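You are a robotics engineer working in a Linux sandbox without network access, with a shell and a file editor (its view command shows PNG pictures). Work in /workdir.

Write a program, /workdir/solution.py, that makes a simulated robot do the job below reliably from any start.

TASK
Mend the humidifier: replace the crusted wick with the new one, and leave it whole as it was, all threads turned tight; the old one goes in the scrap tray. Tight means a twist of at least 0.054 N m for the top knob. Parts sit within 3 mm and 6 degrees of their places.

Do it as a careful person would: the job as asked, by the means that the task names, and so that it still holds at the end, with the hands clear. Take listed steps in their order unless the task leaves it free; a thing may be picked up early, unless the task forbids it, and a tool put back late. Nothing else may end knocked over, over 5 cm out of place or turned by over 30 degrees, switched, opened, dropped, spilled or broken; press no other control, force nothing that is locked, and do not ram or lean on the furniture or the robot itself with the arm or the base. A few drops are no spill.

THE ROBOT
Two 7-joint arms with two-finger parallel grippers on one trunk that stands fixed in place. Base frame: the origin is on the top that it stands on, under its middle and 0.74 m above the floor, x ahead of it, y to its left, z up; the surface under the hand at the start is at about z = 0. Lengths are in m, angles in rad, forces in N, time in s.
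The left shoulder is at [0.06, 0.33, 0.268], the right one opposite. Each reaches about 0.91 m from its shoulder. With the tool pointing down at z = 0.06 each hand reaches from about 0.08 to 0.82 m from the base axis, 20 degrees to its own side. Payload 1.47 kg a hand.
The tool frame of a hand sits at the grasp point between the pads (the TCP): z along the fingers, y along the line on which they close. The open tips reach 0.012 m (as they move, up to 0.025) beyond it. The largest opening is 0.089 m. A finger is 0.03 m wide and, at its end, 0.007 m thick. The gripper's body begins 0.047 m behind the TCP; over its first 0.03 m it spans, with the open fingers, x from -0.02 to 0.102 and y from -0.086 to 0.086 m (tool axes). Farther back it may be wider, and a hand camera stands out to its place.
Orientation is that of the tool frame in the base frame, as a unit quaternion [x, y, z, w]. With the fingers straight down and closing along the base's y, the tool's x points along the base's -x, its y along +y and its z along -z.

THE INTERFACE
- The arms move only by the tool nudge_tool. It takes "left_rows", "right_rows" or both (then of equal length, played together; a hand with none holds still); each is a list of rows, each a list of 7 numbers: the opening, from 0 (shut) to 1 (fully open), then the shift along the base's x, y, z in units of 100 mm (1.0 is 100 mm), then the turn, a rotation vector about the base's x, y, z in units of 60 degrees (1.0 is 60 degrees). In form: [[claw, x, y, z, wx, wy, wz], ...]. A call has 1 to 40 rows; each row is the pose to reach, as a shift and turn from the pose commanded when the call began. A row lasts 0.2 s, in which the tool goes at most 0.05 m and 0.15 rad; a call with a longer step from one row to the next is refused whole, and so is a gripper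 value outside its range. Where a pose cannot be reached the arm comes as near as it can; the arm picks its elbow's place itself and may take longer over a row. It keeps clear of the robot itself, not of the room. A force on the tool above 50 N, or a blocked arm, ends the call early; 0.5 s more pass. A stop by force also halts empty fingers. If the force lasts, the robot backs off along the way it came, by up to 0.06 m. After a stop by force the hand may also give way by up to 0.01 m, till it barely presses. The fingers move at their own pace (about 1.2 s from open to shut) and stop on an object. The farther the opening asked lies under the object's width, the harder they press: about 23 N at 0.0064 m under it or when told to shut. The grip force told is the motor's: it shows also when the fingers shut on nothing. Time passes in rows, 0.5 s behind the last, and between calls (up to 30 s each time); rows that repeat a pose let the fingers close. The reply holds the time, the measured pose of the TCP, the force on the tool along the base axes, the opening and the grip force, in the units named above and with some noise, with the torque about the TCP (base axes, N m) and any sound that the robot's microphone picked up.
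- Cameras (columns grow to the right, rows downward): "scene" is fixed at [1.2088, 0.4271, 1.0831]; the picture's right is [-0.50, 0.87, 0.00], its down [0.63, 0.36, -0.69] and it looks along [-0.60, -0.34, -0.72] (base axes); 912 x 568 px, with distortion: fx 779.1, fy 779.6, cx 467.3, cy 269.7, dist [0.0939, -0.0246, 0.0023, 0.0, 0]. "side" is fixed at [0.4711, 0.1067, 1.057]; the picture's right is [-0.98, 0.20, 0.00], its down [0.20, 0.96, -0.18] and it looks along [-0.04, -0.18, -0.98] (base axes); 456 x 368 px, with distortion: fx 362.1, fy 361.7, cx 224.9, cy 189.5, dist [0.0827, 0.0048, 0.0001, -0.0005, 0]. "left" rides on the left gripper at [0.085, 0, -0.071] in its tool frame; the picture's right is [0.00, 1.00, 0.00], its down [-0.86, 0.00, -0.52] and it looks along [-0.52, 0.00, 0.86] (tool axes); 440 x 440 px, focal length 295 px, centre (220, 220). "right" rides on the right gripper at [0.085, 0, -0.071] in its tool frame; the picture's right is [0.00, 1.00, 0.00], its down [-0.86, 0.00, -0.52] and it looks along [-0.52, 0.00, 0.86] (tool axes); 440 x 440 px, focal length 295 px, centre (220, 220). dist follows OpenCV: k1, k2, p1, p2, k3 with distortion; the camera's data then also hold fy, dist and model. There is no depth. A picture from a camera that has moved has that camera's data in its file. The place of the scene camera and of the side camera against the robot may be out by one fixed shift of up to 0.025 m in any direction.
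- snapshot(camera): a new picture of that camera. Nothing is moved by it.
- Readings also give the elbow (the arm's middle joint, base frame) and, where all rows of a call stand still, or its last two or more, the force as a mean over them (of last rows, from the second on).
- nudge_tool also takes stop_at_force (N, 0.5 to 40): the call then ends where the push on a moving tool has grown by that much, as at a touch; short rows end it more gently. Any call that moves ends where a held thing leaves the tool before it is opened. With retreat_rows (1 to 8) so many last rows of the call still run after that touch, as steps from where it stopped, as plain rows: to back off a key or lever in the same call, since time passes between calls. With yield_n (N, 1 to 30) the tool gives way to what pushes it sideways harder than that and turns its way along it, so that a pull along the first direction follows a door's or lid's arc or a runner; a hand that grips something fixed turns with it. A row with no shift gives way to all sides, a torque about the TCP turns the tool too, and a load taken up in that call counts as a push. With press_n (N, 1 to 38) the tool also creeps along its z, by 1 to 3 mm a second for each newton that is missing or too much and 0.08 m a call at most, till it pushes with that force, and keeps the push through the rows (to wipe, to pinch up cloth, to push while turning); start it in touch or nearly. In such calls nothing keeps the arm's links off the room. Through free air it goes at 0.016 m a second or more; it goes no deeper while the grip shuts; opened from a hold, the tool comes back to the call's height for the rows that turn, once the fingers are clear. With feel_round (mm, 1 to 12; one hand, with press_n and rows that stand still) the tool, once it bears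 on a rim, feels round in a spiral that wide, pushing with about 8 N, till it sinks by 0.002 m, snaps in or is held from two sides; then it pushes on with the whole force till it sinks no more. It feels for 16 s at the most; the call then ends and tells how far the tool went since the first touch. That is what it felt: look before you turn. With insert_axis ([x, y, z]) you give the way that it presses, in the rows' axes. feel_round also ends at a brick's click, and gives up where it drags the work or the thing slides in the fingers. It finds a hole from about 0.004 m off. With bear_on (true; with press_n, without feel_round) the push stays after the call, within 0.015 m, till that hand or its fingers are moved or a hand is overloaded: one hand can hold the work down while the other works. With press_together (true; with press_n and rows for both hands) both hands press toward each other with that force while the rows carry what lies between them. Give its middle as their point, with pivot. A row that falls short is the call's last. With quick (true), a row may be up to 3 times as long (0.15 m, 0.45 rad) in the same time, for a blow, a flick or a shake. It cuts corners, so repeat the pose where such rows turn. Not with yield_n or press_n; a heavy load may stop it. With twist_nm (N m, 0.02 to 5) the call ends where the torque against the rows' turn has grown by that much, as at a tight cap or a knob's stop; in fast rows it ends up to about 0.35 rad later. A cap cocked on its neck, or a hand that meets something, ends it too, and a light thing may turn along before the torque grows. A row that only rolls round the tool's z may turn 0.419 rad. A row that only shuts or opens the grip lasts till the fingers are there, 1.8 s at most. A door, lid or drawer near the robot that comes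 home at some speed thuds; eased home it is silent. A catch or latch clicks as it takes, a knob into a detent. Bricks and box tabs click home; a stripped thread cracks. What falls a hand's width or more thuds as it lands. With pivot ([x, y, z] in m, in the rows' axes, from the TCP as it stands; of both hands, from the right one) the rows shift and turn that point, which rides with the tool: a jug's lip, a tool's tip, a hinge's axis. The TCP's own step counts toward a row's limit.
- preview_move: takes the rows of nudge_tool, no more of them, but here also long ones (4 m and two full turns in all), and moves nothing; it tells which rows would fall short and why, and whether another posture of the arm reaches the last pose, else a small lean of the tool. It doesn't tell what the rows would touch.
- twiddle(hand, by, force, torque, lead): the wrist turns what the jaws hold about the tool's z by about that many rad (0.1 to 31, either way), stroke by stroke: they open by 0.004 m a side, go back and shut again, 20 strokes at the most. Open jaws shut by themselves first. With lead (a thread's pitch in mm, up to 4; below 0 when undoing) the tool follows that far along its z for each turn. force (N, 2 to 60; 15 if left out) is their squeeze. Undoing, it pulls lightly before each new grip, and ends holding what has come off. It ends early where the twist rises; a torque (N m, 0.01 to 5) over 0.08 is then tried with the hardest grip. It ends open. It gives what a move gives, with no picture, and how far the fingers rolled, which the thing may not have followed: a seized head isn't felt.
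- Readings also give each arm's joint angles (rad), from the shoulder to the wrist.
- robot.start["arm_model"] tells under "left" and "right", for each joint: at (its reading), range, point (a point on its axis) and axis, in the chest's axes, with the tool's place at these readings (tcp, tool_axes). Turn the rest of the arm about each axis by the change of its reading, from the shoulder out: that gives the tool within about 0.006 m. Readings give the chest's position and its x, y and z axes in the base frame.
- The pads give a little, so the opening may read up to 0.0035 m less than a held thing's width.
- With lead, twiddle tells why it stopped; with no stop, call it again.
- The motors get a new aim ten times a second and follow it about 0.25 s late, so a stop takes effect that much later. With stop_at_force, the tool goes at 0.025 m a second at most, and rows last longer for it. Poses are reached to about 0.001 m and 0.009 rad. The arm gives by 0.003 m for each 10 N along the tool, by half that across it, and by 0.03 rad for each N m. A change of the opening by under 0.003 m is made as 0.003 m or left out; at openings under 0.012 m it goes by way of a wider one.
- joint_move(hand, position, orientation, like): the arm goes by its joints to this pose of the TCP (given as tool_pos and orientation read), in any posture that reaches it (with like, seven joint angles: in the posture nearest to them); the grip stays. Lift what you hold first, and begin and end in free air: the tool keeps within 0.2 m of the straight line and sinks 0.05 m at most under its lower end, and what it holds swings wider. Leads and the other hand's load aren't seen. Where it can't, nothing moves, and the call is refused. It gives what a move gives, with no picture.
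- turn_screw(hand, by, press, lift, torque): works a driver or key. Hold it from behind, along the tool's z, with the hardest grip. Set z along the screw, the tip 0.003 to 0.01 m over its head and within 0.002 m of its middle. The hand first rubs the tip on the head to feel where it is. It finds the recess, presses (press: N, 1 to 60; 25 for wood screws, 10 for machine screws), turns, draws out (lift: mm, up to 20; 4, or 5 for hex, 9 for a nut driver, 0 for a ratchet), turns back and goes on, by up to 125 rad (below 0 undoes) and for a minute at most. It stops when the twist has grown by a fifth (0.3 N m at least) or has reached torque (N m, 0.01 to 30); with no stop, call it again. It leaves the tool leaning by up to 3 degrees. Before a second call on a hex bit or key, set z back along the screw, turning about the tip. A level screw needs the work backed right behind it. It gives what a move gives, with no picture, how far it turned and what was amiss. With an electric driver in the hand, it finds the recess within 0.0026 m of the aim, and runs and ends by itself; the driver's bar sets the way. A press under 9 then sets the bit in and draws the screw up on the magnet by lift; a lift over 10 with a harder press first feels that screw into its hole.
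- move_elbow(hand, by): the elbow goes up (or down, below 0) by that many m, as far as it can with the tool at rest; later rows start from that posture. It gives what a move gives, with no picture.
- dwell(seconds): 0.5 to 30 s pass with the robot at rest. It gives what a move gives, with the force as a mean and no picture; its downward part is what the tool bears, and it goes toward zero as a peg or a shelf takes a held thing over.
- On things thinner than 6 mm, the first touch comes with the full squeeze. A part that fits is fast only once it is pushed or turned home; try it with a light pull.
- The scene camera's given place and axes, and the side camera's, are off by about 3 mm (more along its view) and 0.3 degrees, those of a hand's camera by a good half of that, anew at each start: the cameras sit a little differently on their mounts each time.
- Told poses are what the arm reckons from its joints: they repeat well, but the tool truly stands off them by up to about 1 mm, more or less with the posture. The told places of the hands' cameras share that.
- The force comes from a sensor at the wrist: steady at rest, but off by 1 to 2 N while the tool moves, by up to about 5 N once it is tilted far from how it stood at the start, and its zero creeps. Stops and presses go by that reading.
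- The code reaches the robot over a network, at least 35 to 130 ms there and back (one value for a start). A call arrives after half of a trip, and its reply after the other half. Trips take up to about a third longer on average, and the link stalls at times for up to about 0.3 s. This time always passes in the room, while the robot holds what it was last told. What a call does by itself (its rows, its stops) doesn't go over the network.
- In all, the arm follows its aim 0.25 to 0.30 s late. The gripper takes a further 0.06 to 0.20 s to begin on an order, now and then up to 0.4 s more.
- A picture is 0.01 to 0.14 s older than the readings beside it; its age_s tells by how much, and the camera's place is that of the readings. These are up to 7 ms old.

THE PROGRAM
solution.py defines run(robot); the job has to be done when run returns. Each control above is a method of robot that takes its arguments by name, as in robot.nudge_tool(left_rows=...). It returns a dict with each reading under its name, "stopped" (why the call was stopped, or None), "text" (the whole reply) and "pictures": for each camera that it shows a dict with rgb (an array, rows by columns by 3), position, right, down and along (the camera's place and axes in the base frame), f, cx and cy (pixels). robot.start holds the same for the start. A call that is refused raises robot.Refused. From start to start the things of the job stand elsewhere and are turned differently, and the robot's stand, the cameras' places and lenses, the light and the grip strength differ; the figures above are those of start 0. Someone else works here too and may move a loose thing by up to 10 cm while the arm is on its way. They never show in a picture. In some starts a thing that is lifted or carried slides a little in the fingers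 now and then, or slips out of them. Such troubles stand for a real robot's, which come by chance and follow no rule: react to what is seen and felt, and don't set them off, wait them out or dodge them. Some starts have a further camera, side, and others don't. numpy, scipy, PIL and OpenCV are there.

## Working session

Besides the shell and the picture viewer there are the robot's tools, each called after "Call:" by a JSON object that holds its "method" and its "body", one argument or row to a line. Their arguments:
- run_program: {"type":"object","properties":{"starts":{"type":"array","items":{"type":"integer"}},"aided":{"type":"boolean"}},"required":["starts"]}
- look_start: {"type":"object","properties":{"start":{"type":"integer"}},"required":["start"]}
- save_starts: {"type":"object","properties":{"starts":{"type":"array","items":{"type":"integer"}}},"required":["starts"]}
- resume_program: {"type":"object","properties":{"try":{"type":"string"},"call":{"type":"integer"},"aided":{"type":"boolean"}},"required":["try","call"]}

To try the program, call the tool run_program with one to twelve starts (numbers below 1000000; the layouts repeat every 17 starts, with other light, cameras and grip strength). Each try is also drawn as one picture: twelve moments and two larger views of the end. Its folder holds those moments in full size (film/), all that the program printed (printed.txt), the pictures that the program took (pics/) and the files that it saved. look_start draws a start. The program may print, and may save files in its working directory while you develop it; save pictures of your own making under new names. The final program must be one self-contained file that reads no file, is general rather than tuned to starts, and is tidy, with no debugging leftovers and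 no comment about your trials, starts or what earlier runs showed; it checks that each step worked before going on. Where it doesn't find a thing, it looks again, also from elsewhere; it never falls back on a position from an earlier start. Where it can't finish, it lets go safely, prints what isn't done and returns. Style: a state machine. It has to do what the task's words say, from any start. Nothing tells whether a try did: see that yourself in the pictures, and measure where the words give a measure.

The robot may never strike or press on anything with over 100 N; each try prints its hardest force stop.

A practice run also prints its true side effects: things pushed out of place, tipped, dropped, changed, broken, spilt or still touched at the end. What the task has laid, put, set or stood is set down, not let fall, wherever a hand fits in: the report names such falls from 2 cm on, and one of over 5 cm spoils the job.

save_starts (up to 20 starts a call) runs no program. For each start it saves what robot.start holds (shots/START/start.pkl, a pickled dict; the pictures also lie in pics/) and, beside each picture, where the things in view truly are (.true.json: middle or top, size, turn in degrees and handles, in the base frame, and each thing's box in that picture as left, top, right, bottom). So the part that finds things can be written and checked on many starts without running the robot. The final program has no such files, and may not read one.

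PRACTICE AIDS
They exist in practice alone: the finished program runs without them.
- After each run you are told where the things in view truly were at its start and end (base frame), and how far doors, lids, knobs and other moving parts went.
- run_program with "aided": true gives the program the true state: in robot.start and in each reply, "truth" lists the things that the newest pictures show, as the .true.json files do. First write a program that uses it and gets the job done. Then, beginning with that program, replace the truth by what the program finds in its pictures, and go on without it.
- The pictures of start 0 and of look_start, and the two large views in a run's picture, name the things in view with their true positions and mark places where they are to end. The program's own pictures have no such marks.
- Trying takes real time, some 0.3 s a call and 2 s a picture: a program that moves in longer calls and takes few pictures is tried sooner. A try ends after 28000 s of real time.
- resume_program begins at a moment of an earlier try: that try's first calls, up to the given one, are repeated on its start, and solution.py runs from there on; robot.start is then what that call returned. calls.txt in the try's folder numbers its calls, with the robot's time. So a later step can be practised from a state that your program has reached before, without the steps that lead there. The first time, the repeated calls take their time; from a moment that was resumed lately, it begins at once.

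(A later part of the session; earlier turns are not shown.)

Call:
{"method": "run_program", "body": {
  "starts": [0,2,5,9],
  "aided": true
}}

```text
start 0: the program ran to its end; ended at 539 s after 348 calls; force stops 0; side effects: none; picture: runs/012_start0/film.png
truly, at the start (base frame, m): humidifier water bowl middle [0.479, 0.002, 0.094], turned 177.0 degrees; new wick middle [0.264, -0.163, 0.039], turned 168.0 degrees; wick retainer middle [0.479, 0.002, 0.085], turned 177.0 degrees; fan cartridge middle [0.479, 0.002, 0.104], turned 177.0 degrees; humidifier housing middle [0.479, 0.002, 0.094], turned 177.0 degrees; air deflector middle [0.479, 0.002, 0.157], turned 177.0 degrees; top knob middle [0.479, 0.002, 0.176], turned 177.0 degrees; scrap top [0.283, 0.055, 0.013], turned -180.0 degrees; scrap tray middle [0.283, 0.055, 0.02], turned -180.0 degrees; humidifier project board middle [0.488, -0.029, 0.005], turned -180.0 degrees; humidifier leaflet middle [0.617, -0.32, 0.133], turned -177.0 degrees
truly, at the end (base frame, m): humidifier water bowl middle [0.484, 0.003, 0.094], turned 178.0 degrees; new wick middle [0.484, 0.002, 0.047], turned -159.0 degrees; wick retainer middle [0.483, 0.003, 0.085], turned -175.0 degrees; fan cartridge middle [0.483, 0.004, 0.104], turned 174.0 degrees; humidifier housing middle [0.483, 0.003, 0.094], turned 172.0 degrees; air deflector middle [0.483, 0.003, 0.157], turned 172.0 degrees; top knob middle [0.484, 0.003, 0.176], turned 9.0 degrees; crusted wick middle [0.275, 0.055, 0.043], turned 160.0 degrees; scrap top [0.283, 0.055, 0.013], turned -180.0 degrees; humidifier project board middle [0.489, -0.029, 0.005], turned -180.0 degrees; scrap tray middle [0.283, 0.055, 0.02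], turned -180.0 degrees; humidifier leaflet middle [0.617, -0.32, 0.133], turned -177.0 degrees
b<grip_knob<screw]
   334 t510.3 l n1 p[483.6   4.2 196.4] miss[ 0.7  1.1 -0.3] az-87 sw311 ti0 F[ 0.  -0.1  0.1] Tz-0.01 o36.3  [grip_knob<screw]
   335 t512.2 l n1 p[483.1   4.  196.2] miss[ 0.2  0.9 -0.5] az-87 sw311 ti0 F[-0.2 -0.2  0. ] Tz-0.01 o27.3  [grip<grip]
   336 t521.0 l n39 p[482.3   2.7 195.5] miss[-0.6 -0.4 -0.3] az10 sw48 ti0 F[-3.6 -0.7  5.6] Tz0.00 o27.3 press,twist [roll<stroke]
   337 t524.8 l n13 p[482.8   4.3 192.6] miss[-0.1  1.2 -2.9] az-87 sw311 ti0 F[ 0.  -0.4 -0.1] Tz-0.01 o36.3  [roll<grip_knob]
      see p338 humidifier [483.    3.1   8.7] d[ 0.  -0.  -0.3] lean 0.1 e0.89 c0.41 ERR [-0.1  0.4] z -0.3 ttilt 0 [find<find_base<see_knob]
      see p338 knob [482.9   3.3 167.5] d[ 0. -0. -0.] lean 0.0 e0.87 c0.69 ERR [-0.1  0.3] z 0.5 ttilt 0 [see_knob<grip_knob<screw]
   339 t525.8 l n1 p[483.    4.1 195.8] miss[0.1 0.7 0. ] az-87 sw311 ti0 F[ 0.3 -0.2  0. ] Tz0.00 o36.3  [grip_knob<screw]
   340 t527.5 l n1 p[483.    4.2 195.6] miss[ 0.1  0.8 -0.2] az-87 sw311 ti0 F[0.5 0.  0.2] Tz0.00 o27.6  [grip<grip]
   341 t530.3 l n39 p[484.5   3.5 195.3] miss[1.6 0.1 0.4] az-152 sw246 ti1 F[ 0.  -0.2  0.8] Tz-0.03 o27.6 press,twist STOP:stopped in row 12 (left hand): the torque grew by the amount asked; the commanded pose is now the measured one [roll<stroke]
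   342 t531.4 l n2 p[484.8   3.2 195.2] miss[ 0.3 -0.3 -0.1] az-158 sw240 ti0 F[-2.5  2.2  5.7] Tz0.06 o27.6 press [roll<stroke]
   343 t532.4 l n2 p[484.8   3.2 195.2] miss[ 0.3 -0.3  0. ] az-163 sw235 ti0 F[-2.2  1.6  5.3] Tz0.08 o27.6 press [roll<stroke]
   344 t534.8 l n5 p[484.8   3.3 242.7] miss[ 0.3 -0.2 -2.5] az-163 sw235 ti0 F[0.1 0.1 0.1] Tz-0.01 o43.5  [let_go<screw]
   345 t537.2 l n9 p[484.5   3.6 242. ] miss[ 0.   0.1 -0.7] az3 sw40 ti0 F[ 0.  -0.1  0. ] Tz-0.01 o43.5  [roll<screw]
      see p346 humidifier [483.    3.4   8.6] d[ 0.1  0.  -0.4] lean 0.1 e0.86 c0.38 ERR [-0.8  0.1] z -0.4 ttilt 0 [find<find_base<see_knob]
      see p346 knob [483.2   3.  166.9] d[ 0.  -0.1 -0.1] lean 0.0 e0.87 c0.84 ERR [-0.8  0. ] z -0.1 ttilt 0 [see_knob<screw<run]
== inspect call 346 t537 cpu10 held=None stack=7
      see p347 humidifier [482.9   3.4   8.6] d[-0.2  0.3 -0.4] lean 0.2 e0.85 c0.31 ERR [-0.8 -0.1] z -0.4 ttilt 0 [find<find_base<inspect]
   348 t538.8 l n2 p[484.6   3.1 300.7] miss[ 0.1 -0.4  0.1] az3 sw40 ti1 F[0.  0.1 0.2] Tz-0.01 o43.5  [inspect<run]
The humidifier has its new wick and is closed; the old wick is in the scrap tray.
END t 538.8 calls 348 cpu 10.000670873

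start 2: the program ran to its end; ended at 560 s after 365 calls; force stops 0; side effects: none; picture: runs/012_start2/film.png
truly, at the start (base frame, m): humidifier water bowl middle [0.356, 0.006, 0.094], turned 14.0 degrees; new wick middle [0.622, 0.127, 0.039], turned 157.0 degrees; wick retainer middle [0.356, 0.006, 0.085], turned 14.0 degrees; fan cartridge middle [0.357, 0.006, 0.104], turned 14.0 degrees; humidifier housing middle [0.356, 0.006, 0.094], turned 14.0 degrees; air deflector middle [0.356, 0.006, 0.157], turned 14.0 degrees; top knob middle [0.356, 0.006, 0.176], turned 14.0 degrees; scrap top [0.604, -0.047, 0.013], turned -2.0 degrees; humidifier leaflet middle [0.407, 0.339, 0.133], turned -1.0 degrees; humidifier project board middle [0.402, 0.045, 0.005], turned -2.0 degrees
truly, at the end (base frame, m): humidifier water bowl middle [0.356, 0.011, 0.094], turned 10.0 degrees; new wick middle [0.356, 0.011, 0.047], turned 164.0 degrees; wick retainer middle [0.357, 0.011, 0.085], turned 13.0 degrees; fan cartridge middle [0.358, 0.011, 0.104], turned 13.0 degrees; humidifier housing middle [0.357, 0.011, 0.094], turned 10.0 degrees; air deflector middle [0.356, 0.011, 0.157], turned 10.0 degrees; top knob middle [0.356, 0.011, 0.176], turned 50.0 degrees; crusted wick middle [0.603, -0.044, 0.043], turned -34.0 degrees; scrap top [0.604, -0.047, 0.013], turned -2.0 degrees; humidifier project board middle [0.402, 0.045, 0.005], turned -2.0 degrees; humidifier leaflet middle [0.407, 0.339, 0.133], turned -1.0 degrees; scrap tray middle [0.604, -0.047, 0.02], turned -2.0 degrees
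 ttilt 0 [find<find_base<see_knob]
      see p351 knob [357.2   9.2 167.7] d[-0.   0.1 -0.2] lean 0.0 e0.86 c0.62 ERR [1.2 0.2] z -1.3 ttilt 0 [see_knob<grip_knob<screw]
   352 t523.0 r n1 p[356.9   9.7 195.4] miss[-0.3  0.6 -0.5] az6 sw43 ti0 F[ 0.6  0.2 -0.1] Tz-0.02 o36.9  [grip_knob<screw]
   353 t525.0 r n1 p[357.7   9.2 195.7] miss[ 0.5  0.1 -0.2] az6 sw43 ti0 F[0.5 0.3 0.2] Tz0.00 o27.2  [grip<grip]
   354 t533.9 r n39 p[356.4  11.1 194.7] miss[-0.8  2.  -0.3] az102 sw307 ti0 F[-2.6  1.3  4.6] Tz-0.01 o27.2 press,twist [roll<stroke]
   355 t537.8 r n13 p[357.    9.4 191.6] miss[-0.2  0.3 -3.1] az6 sw43 ti0 F[0.3 0.4 0. ] Tz-0.02 o36.5  [roll<grip_knob]
      see p356 humidifier [356.9  10.    8.7] d[-0.3  0.9 -0.3] lean 0.1 e0.77 c0.21 ERR [1.1 0.1] z -0.3 ttilt 0 [find<find_base<see_knob]
      see p356 knob [357.1  10.2 166.9] d[-0.   0.1 -0.1] lean 0.0 e0.91 c0.55 ERR [1.1 0.2] z -1.1 ttilt 0 [see_knob<grip_knob<screw]
   357 t538.8 r n1 p[357.2  10.8 195.6] miss[0.1 0.7 0.4] az6 sw43 ti0 F[ 0.3  0.3 -0.4] Tz-0.03 o36.5  [grip_knob<screw]
   358 t540.5 r n1 p[357.5  10.3 195.4] miss[0.4 0.2 0.2] az6 sw43 ti0 F[ 0.2 -0.5 -0.1] Tz-0.03 o27.6  [grip<grip]
   359 t552.2 r n39 p[356.3  11.6 194.4] miss[-0.8  1.5  0.1] az123 sw286 ti0 F[ 0.3  0.1 -0.1] Tz-0.06 o27.6 press,twist STOP:stopped in row 38 (right hand): the torque grew by the amount asked; the commanded pose is now the measured on [roll<stroke]
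   360 t553.3 r n2 p[356.4  11.7 194.4] miss[0.1 0.1 0. ] az118 sw291 ti0 F[-2.2 -2.9  7.9] Tz0.06 o27.6 press [roll<stroke]
   361 t555.7 r n5 p[356.2  11.4 240.8] miss[-0.1 -0.2 -3.6] az117 sw292 ti0 F[ 0.2  0.  -0.2] Tz-0.03 o43.5  [let_go<screw]
   362 t558.6 r n11 p[356.2  11.6 240.3] miss[-0.1  0.  -0.5] az5 sw44 ti0 F[0.6 0.  0. ] Tz-0.02 o43.5  [roll<screw]
      see p363 humidifier [357.2  10.6   8.7] d[ 0.1  0.4 -0.3] lean 0.3 e0.71 c0.24 ERR [ 0.2 -0.1] z -0.3 ttilt 0 [find<find_base<see_knob]
      see p363 knob [356.2  10.9 167.4] d[0.  0.  0.4] lean 0.0 e0.85 c0.65 ERR [ 0.2 -0.1] z 0.4 ttilt 0 [see_knob<screw<run]
== inspect call 363 t559 cpu10 held=None stack=7
      see p364 humidifier [357.   10.6   8.5] d[ 0.8 -0.2 -0.5] lean 0.1 e0.76 c0.22 ERR [0.9 0. ] z -0.5 ttilt 0 [find<find_base<inspect]
   365 t560.0 r n2 p[355.7  10.9 300.1] miss[-0.6 -0.7 -0.4] az5 sw44 ti0 F[ 0.2  0.1 -0.4] Tz-0.01 o43.5  [inspect<run]
The humidifier has its new wick and is closed; the old wick is in the scrap tray.
END t 560.0 calls 365 cpu 10.207873123

start 5: the program ran to its end; ended at 222 s after 128 calls; force stops 0; side effects: none; picture: runs/012_start5/film.png
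truly, at the start (base frame, m): humidifier water bowl middle [0.667, -0.085, 0.094], turned -137.0 degrees; new wick middle [0.505, -0.108, 0.039], turned 67.0 degrees; fan cartridge middle [0.666, -0.085, 0.104], turned -137.0 degrees; fan spacer middle [0.667, -0.085, 0.124], turned -137.0 degrees; humidifier housing middle [0.667, -0.085, 0.094], turned -137.0 degrees; air deflector middle [0.667, -0.085, 0.157], turned -137.0 degrees; top knob middle [0.667, -0.085, 0.176], turned -137.0 degrees; scrap top [0.388, 0.085, 0.013], turned 180.0 degrees; scrap tray middle [0.388, 0.085, 0.02], turned 180.0 degrees; humidifier leaflet middle [0.578, -0.29, 0.133], turned -179.0 degrees; humidifier project board middle [0.592, -0.001, 0.005], turned 180.0 degrees
truly, at the end (base frame, m): humidifier water bowl middle [0.609, -0.014, 0.094], turned -137.0 degrees; new wick middle [0.505, -0.108, 0.039], turned 67.0 degrees; wick retainer middle [0.609, -0.014, 0.085], turned -137.0 degrees; fan cartridge middle [0.608, -0.015, 0.104], turned -137.0 degrees; fan spacer middle [0.645, 0.1, 0.017], turned -126.0 degrees; humidifier housing middle [0.42, 0.265, 0.055], turned -115.0 degrees; air deflector middle [0.734, 0.234, 0.009], turned -115.0 degrees; top knob middle [0.569, 0.128, 0.018], turned -174.0 degrees; crusted wick middle [0.609, -0.014, 0.047], turned -137.0 degrees; scrap top [0.388, 0.085, 0.013], turned 180.0 degrees; humidifier project board middle [0.592, -0.001, 0.005], turned 180.0 degrees; humidifier leaflet middle [0.578, -0.29, 0.133], turned -179.0 degrees; scrap tray middle [0.388, 0.085, 0.02], turned 180.0 degrees
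. ] Tz0.00 o20.1  [lift<take_off]
      see p114 spacer [609.6 -13.7 195.4] d[ 1.5  0.5 -1.1] lean 0.7 e0.96 c0.37 ERR [0.5 0.3] z -1.6 ttilt 0 [measure_hold<look<lift]
      see p114 spacer [608.5 -14.  196.5] d[ 0.4  0.1 -0. ] lean 0.2 e0.89 c0.38 ERR [-0.5  0. ] z -0.5 ttilt 0 [measure_hold<look<lift]
== park call 114 t200 cpu6 held=spacer stack=3
   116 t203.2 l n9 p[644.8  99.8  87.4] miss[ 0.4  0.1 -0. ] az24 sw45 ti0 F[ 0.3 -0.2  0.3] Tz0.00 o20.1  [set_down<park]
      see p117 spacer [646.3 100.6  58.1] d[ 0.9  0.5 -0.9] lean 0.7 e0.88 c0.36 ERR [1.2 0.6] z -0.9 ttilt 0 [measure_hold<look<set_down]
      see p117 spacer [645.4 100.1  59. ] d[ 0.4  0.2 -0. ] lean 0.1 e0.86 c0.36 ERR [0.4 0.1] z -0.0 ttilt 0 [measure_hold<look<set_down]
   118 t207.3 l n14 p[644.4  99.8  37.3] miss[-0.   0.2 11.9] az24 sw45 ti0 F[ 0.3 -0.3  0.9] Tz0.00 o20.1 stop_ STOP:stopped in row 11 (left hand): the force on the tool changed by as much as was asked; the commanded pose now l [lower_onto<set_down]
   119 t209.4 l n5 p[644.3  99.4  87.8] miss[-0.1 -0.2  0.5] az24 sw45 ti0 F[0.4 0.1 0.1] Tz0.00 o36.0  [let_go<set_down]
      see p120 spacer [645.2 100.4   8.9] d[ 0.3  0.3 -0.1] lean 0.0 e0.88 c0.54 ERR [0.2 0.4] z -0.1 ttilt 0 [find<find_lying<set_down]
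== take_off call 120 t209 cpu6 held=None stack=3
   122 t212.7 l n10 p[600.  -16.6 222.4] miss[-0.1 -0.5 -0.3] az13 sw46 ti15 F[0.4 0.  0.8] Tz0.00 o36.0  [travel<take]
      see p123 humidifier [609.1 -14.4   9. ] d[ 0.8 -0.1 -0. ] lean 0.1 e0.92 c0.23 ERR [-0.2 -0.5] z -0.0 ttilt 0 [find<find_base<find_mounted]
   124 t214.9 l n6 p[600.6 -17.  182. ] miss[-0.1 -0.6 -0.5] az13 sw46 ti40 F[0.6 0.  1.5] Tz0.01 o46.9  [take<take_off]
      see p125 humidifier [609.6 -14.4   9.4] d[0.8 0.1 0.4] lean 0.0 e0.95 c0.08 ERR [ 0.5 -0.4] z 0.4 ttilt 0 [find<find_base<find_mounted]
   126 t217.8 l n5 p[601.  -16.5 132.2] miss[-0.4 -0.2 -0.3] az13 sw46 ti40 F[0.6 0.3 1.5] Tz-0.01 o46.9 stop_ [take<take_off]
   127 t219.2 l n1 p[600.9 -16.4 132.3] miss[-0.5 -0.1 -0.2] az13 sw46 ti40 F[0.4 0.5 1.5] Tz-0.02 o32.0  [grip<grip]
   128 t221.6 l n8 p[601.  -16.5 237.7] miss[-0.4 -0.2  0.2] az13 sw46 ti40 F[0.5 0.2 1.1] Tz-0.01 o22.8  STOP:stopped in row 8 (left hand): the held thing left the tool; the commanded pose is now the measured one SOUND:['heard: thud'] [lift<take_off]
Setback: the fan has left the fingers.
== recover call 128 t222 cpu6 held=fan stack=2
The job is not done: a part is lost.
END t 221.6 calls 128 cpu 6.487929473

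start 9: the program ran to its end; ended at 527 s after 349 calls; force stops 0; side effects: none; picture: runs/012_start9/film.png
truly, at the start (base frame, m): humidifier water bowl middle [0.461, 0.1, 0.094], turned -39.0 degrees; new wick middle [0.649, 0.073, 0.039], turned -137.0 degrees; wick retainer middle [0.461, 0.1, 0.085], turned -39.0 degrees; fan cartridge middle [0.461, 0.1, 0.104], turned -39.0 degrees; fan spacer middle [0.461, 0.1, 0.124], turned -39.0 degrees; humidifier housing middle [0.461, 0.1, 0.094], turned -39.0 degrees; air deflector middle [0.461, 0.1, 0.157], turned -39.0 degrees; top knob middle [0.461, 0.1, 0.176], turned -39.0 degrees; scrap top [0.63, -0.062, 0.013], turned 0.0 degrees; humidifier leaflet middle [0.402, 0.329, 0.133], turned -4.0 degrees; humidifier project board middle [0.424, 0.021, 0.005], turned 0.0 degrees; scrap tray middle [0.63, -0.062, 0.02], turned 0.0 degrees
truly, at the end (base frame, m): humidifier water bowl middle [0.462, 0.103, 0.094], turned -40.0 degrees; new wick middle [0.462, 0.103, 0.047], turned -99.0 degrees; wick retainer middle [0.463, 0.103, 0.085], turned -41.0 degrees; fan cartridge middle [0.463, 0.103, 0.104], turned -41.0 degrees; fan spacer middle [0.463, 0.104, 0.124], turned -40.0 degrees; humidifier housing middle [0.463, 0.103, 0.094], turned -44.0 degrees; air deflector middle [0.463, 0.104, 0.157], turned -41.0 degrees; top knob middle [0.462, 0.103, 0.176], turned -170.0 degrees; crusted wick middle [0.625, -0.06, 0.043], turned -50.0 degrees; scrap top [0.63, -0.062, 0.013], turned 0.0 degrees; humidifier project board middle [0.424, 0.022, 0.005], turned 0.0 degrees; humidifier leaflet middle [0.402, 0.329, 0.133], turned -4.0 degrees; scrap tray middle [0.63, -0.062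, 0.02], turned 0.0 degrees
 0 [see_knob<grip_knob<screw]
   335 t501.2 r n1 p[461.5 104.  194.6] miss[-0.5  0.7 -0.8] az4 sw43 ti0 F[ 0.  -0.2 -0.7] Tz-0.03 o36.3  [grip_knob<screw]
   336 t502.6 r n1 p[462.2 103.4 194.9] miss[ 0.2  0.1 -0.5] az4 sw43 ti0 F[ 0.3 -2.2 -0.1] Tz-0.02 o27.5  [grip<grip]
   337 t511.0 r n39 p[461.9 103.7 193.7] miss[-0.1  0.4 -0.8] az102 sw305 ti0 F[-1.  -2.5  5.3] Tz-0.01 o27.3 press,twist [roll<stroke]
   338 t515.0 r n13 p[462.1 103.5 190.3] miss[ 0.1  0.2 -3.4] az4 sw43 ti0 F[-0.1  0.  -0.7] Tz-0.03 o36.3  [roll<grip_knob]
      see p339 humidifier [462.3 103.5   8.9] d[ 0.3  0.2 -0.1] lean 0.1 e0.76 c0.39 ERR [0.6 0.7] z -0.1 ttilt 0 [find<find_base<see_knob]
      see p339 knob [462.6 103.7 166.2] d[-0.   0.  -0.8] lean 0.0 e0.89 c0.63 ERR [0.6 0.7] z -0.8 ttilt 0 [see_knob<grip_knob<screw]
   340 t515.9 r n1 p[462.3 104.5 194.7] miss[-0.3  0.8  0.2] az4 sw43 ti0 F[ 0.1  0.  -0.4] Tz-0.04 o36.3  [grip_knob<screw]
   341 t517.9 r n1 p[462.5 103.5 194.6] miss[-0.1 -0.2  0.1] az4 sw43 ti0 F[ 0.2  0.  -0.4] Tz-0.03 o27.9  [grip<grip]
   342 t519.9 r n39 p[462.4 103.3 194.5] miss[-0.2 -0.4  0.9] az-34 sw81 ti0 F[-0.5 -0.6  0.5] Tz-0.08 o27.9 press,twist STOP:stopped in row 7 (right hand): the torque grew by the amount asked; the commanded pose is now the measured one [roll<stroke]
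   343 t520.9 r n2 p[462.3 103.3 194.5] miss[-0.1  0.   0. ] az-40 sw87 ti0 F[-1.6 -2.4  5.3] Tz0.03 o27.9 press [roll<stroke]
   344 t521.9 r n2 p[462.2 103.4 194.5] miss[-0.2  0.1  0. ] az-45 sw92 ti0 F[-1.6 -2.4  5.5] Tz0.06 o27.9 press [roll<stroke]
   345 t524.3 r n5 p[462.8 103.6 241.1] miss[ 0.4  0.3 -3.4] az-45 sw92 ti0 F[ 0.1  0.  -0.6] Tz-0.03 o44.1  [let_go<screw]
   346 t525.9 r n3 p[463.  103.4 241.1] miss[0.6 0.1 0. ] az13 sw34 ti0 F[ 0.6  0.2 -0.5] Tz-0.03 o44.1  [roll<screw]
      see p347 humidifier [462.3 103.7   8.9] d[-0.4 -0.  -0.1] lean 0.0 e0.80 c0.40 ERR [0.3 0.8] z -0.1 ttilt 0 [find<find_base<see_knob]
      see p347 knob [462.4 103.8 166.2] d[ 0.  -0.  -0.8] lean 0.0 e0.83 c0.78 ERR [0.4 0.8] z -0.8 ttilt 0 [see_knob<screw<run]
== inspect call 347 t526 cpu10 held=None stack=7
      see p348 humidifier [462.4 103.7   8.9] d[ 0.1 -0.1 -0.1] lean 0.0 e0.78 c0.32 ERR [0.4 0.7] z -0.1 ttilt 0 [find<find_base<inspect]
   349 t527.1 r n2 p[461.8 103.5 299.4] miss[-0.6  0.2 -1.1] az13 sw34 ti0 F[ 0.1  0.  -0.9] Tz-0.03 o44.1  [inspect<run]
The humidifier has its new wick and is closed; the old wick is in the scrap tray.
END t 527.1 calls 349 cpu 9.584033977
```

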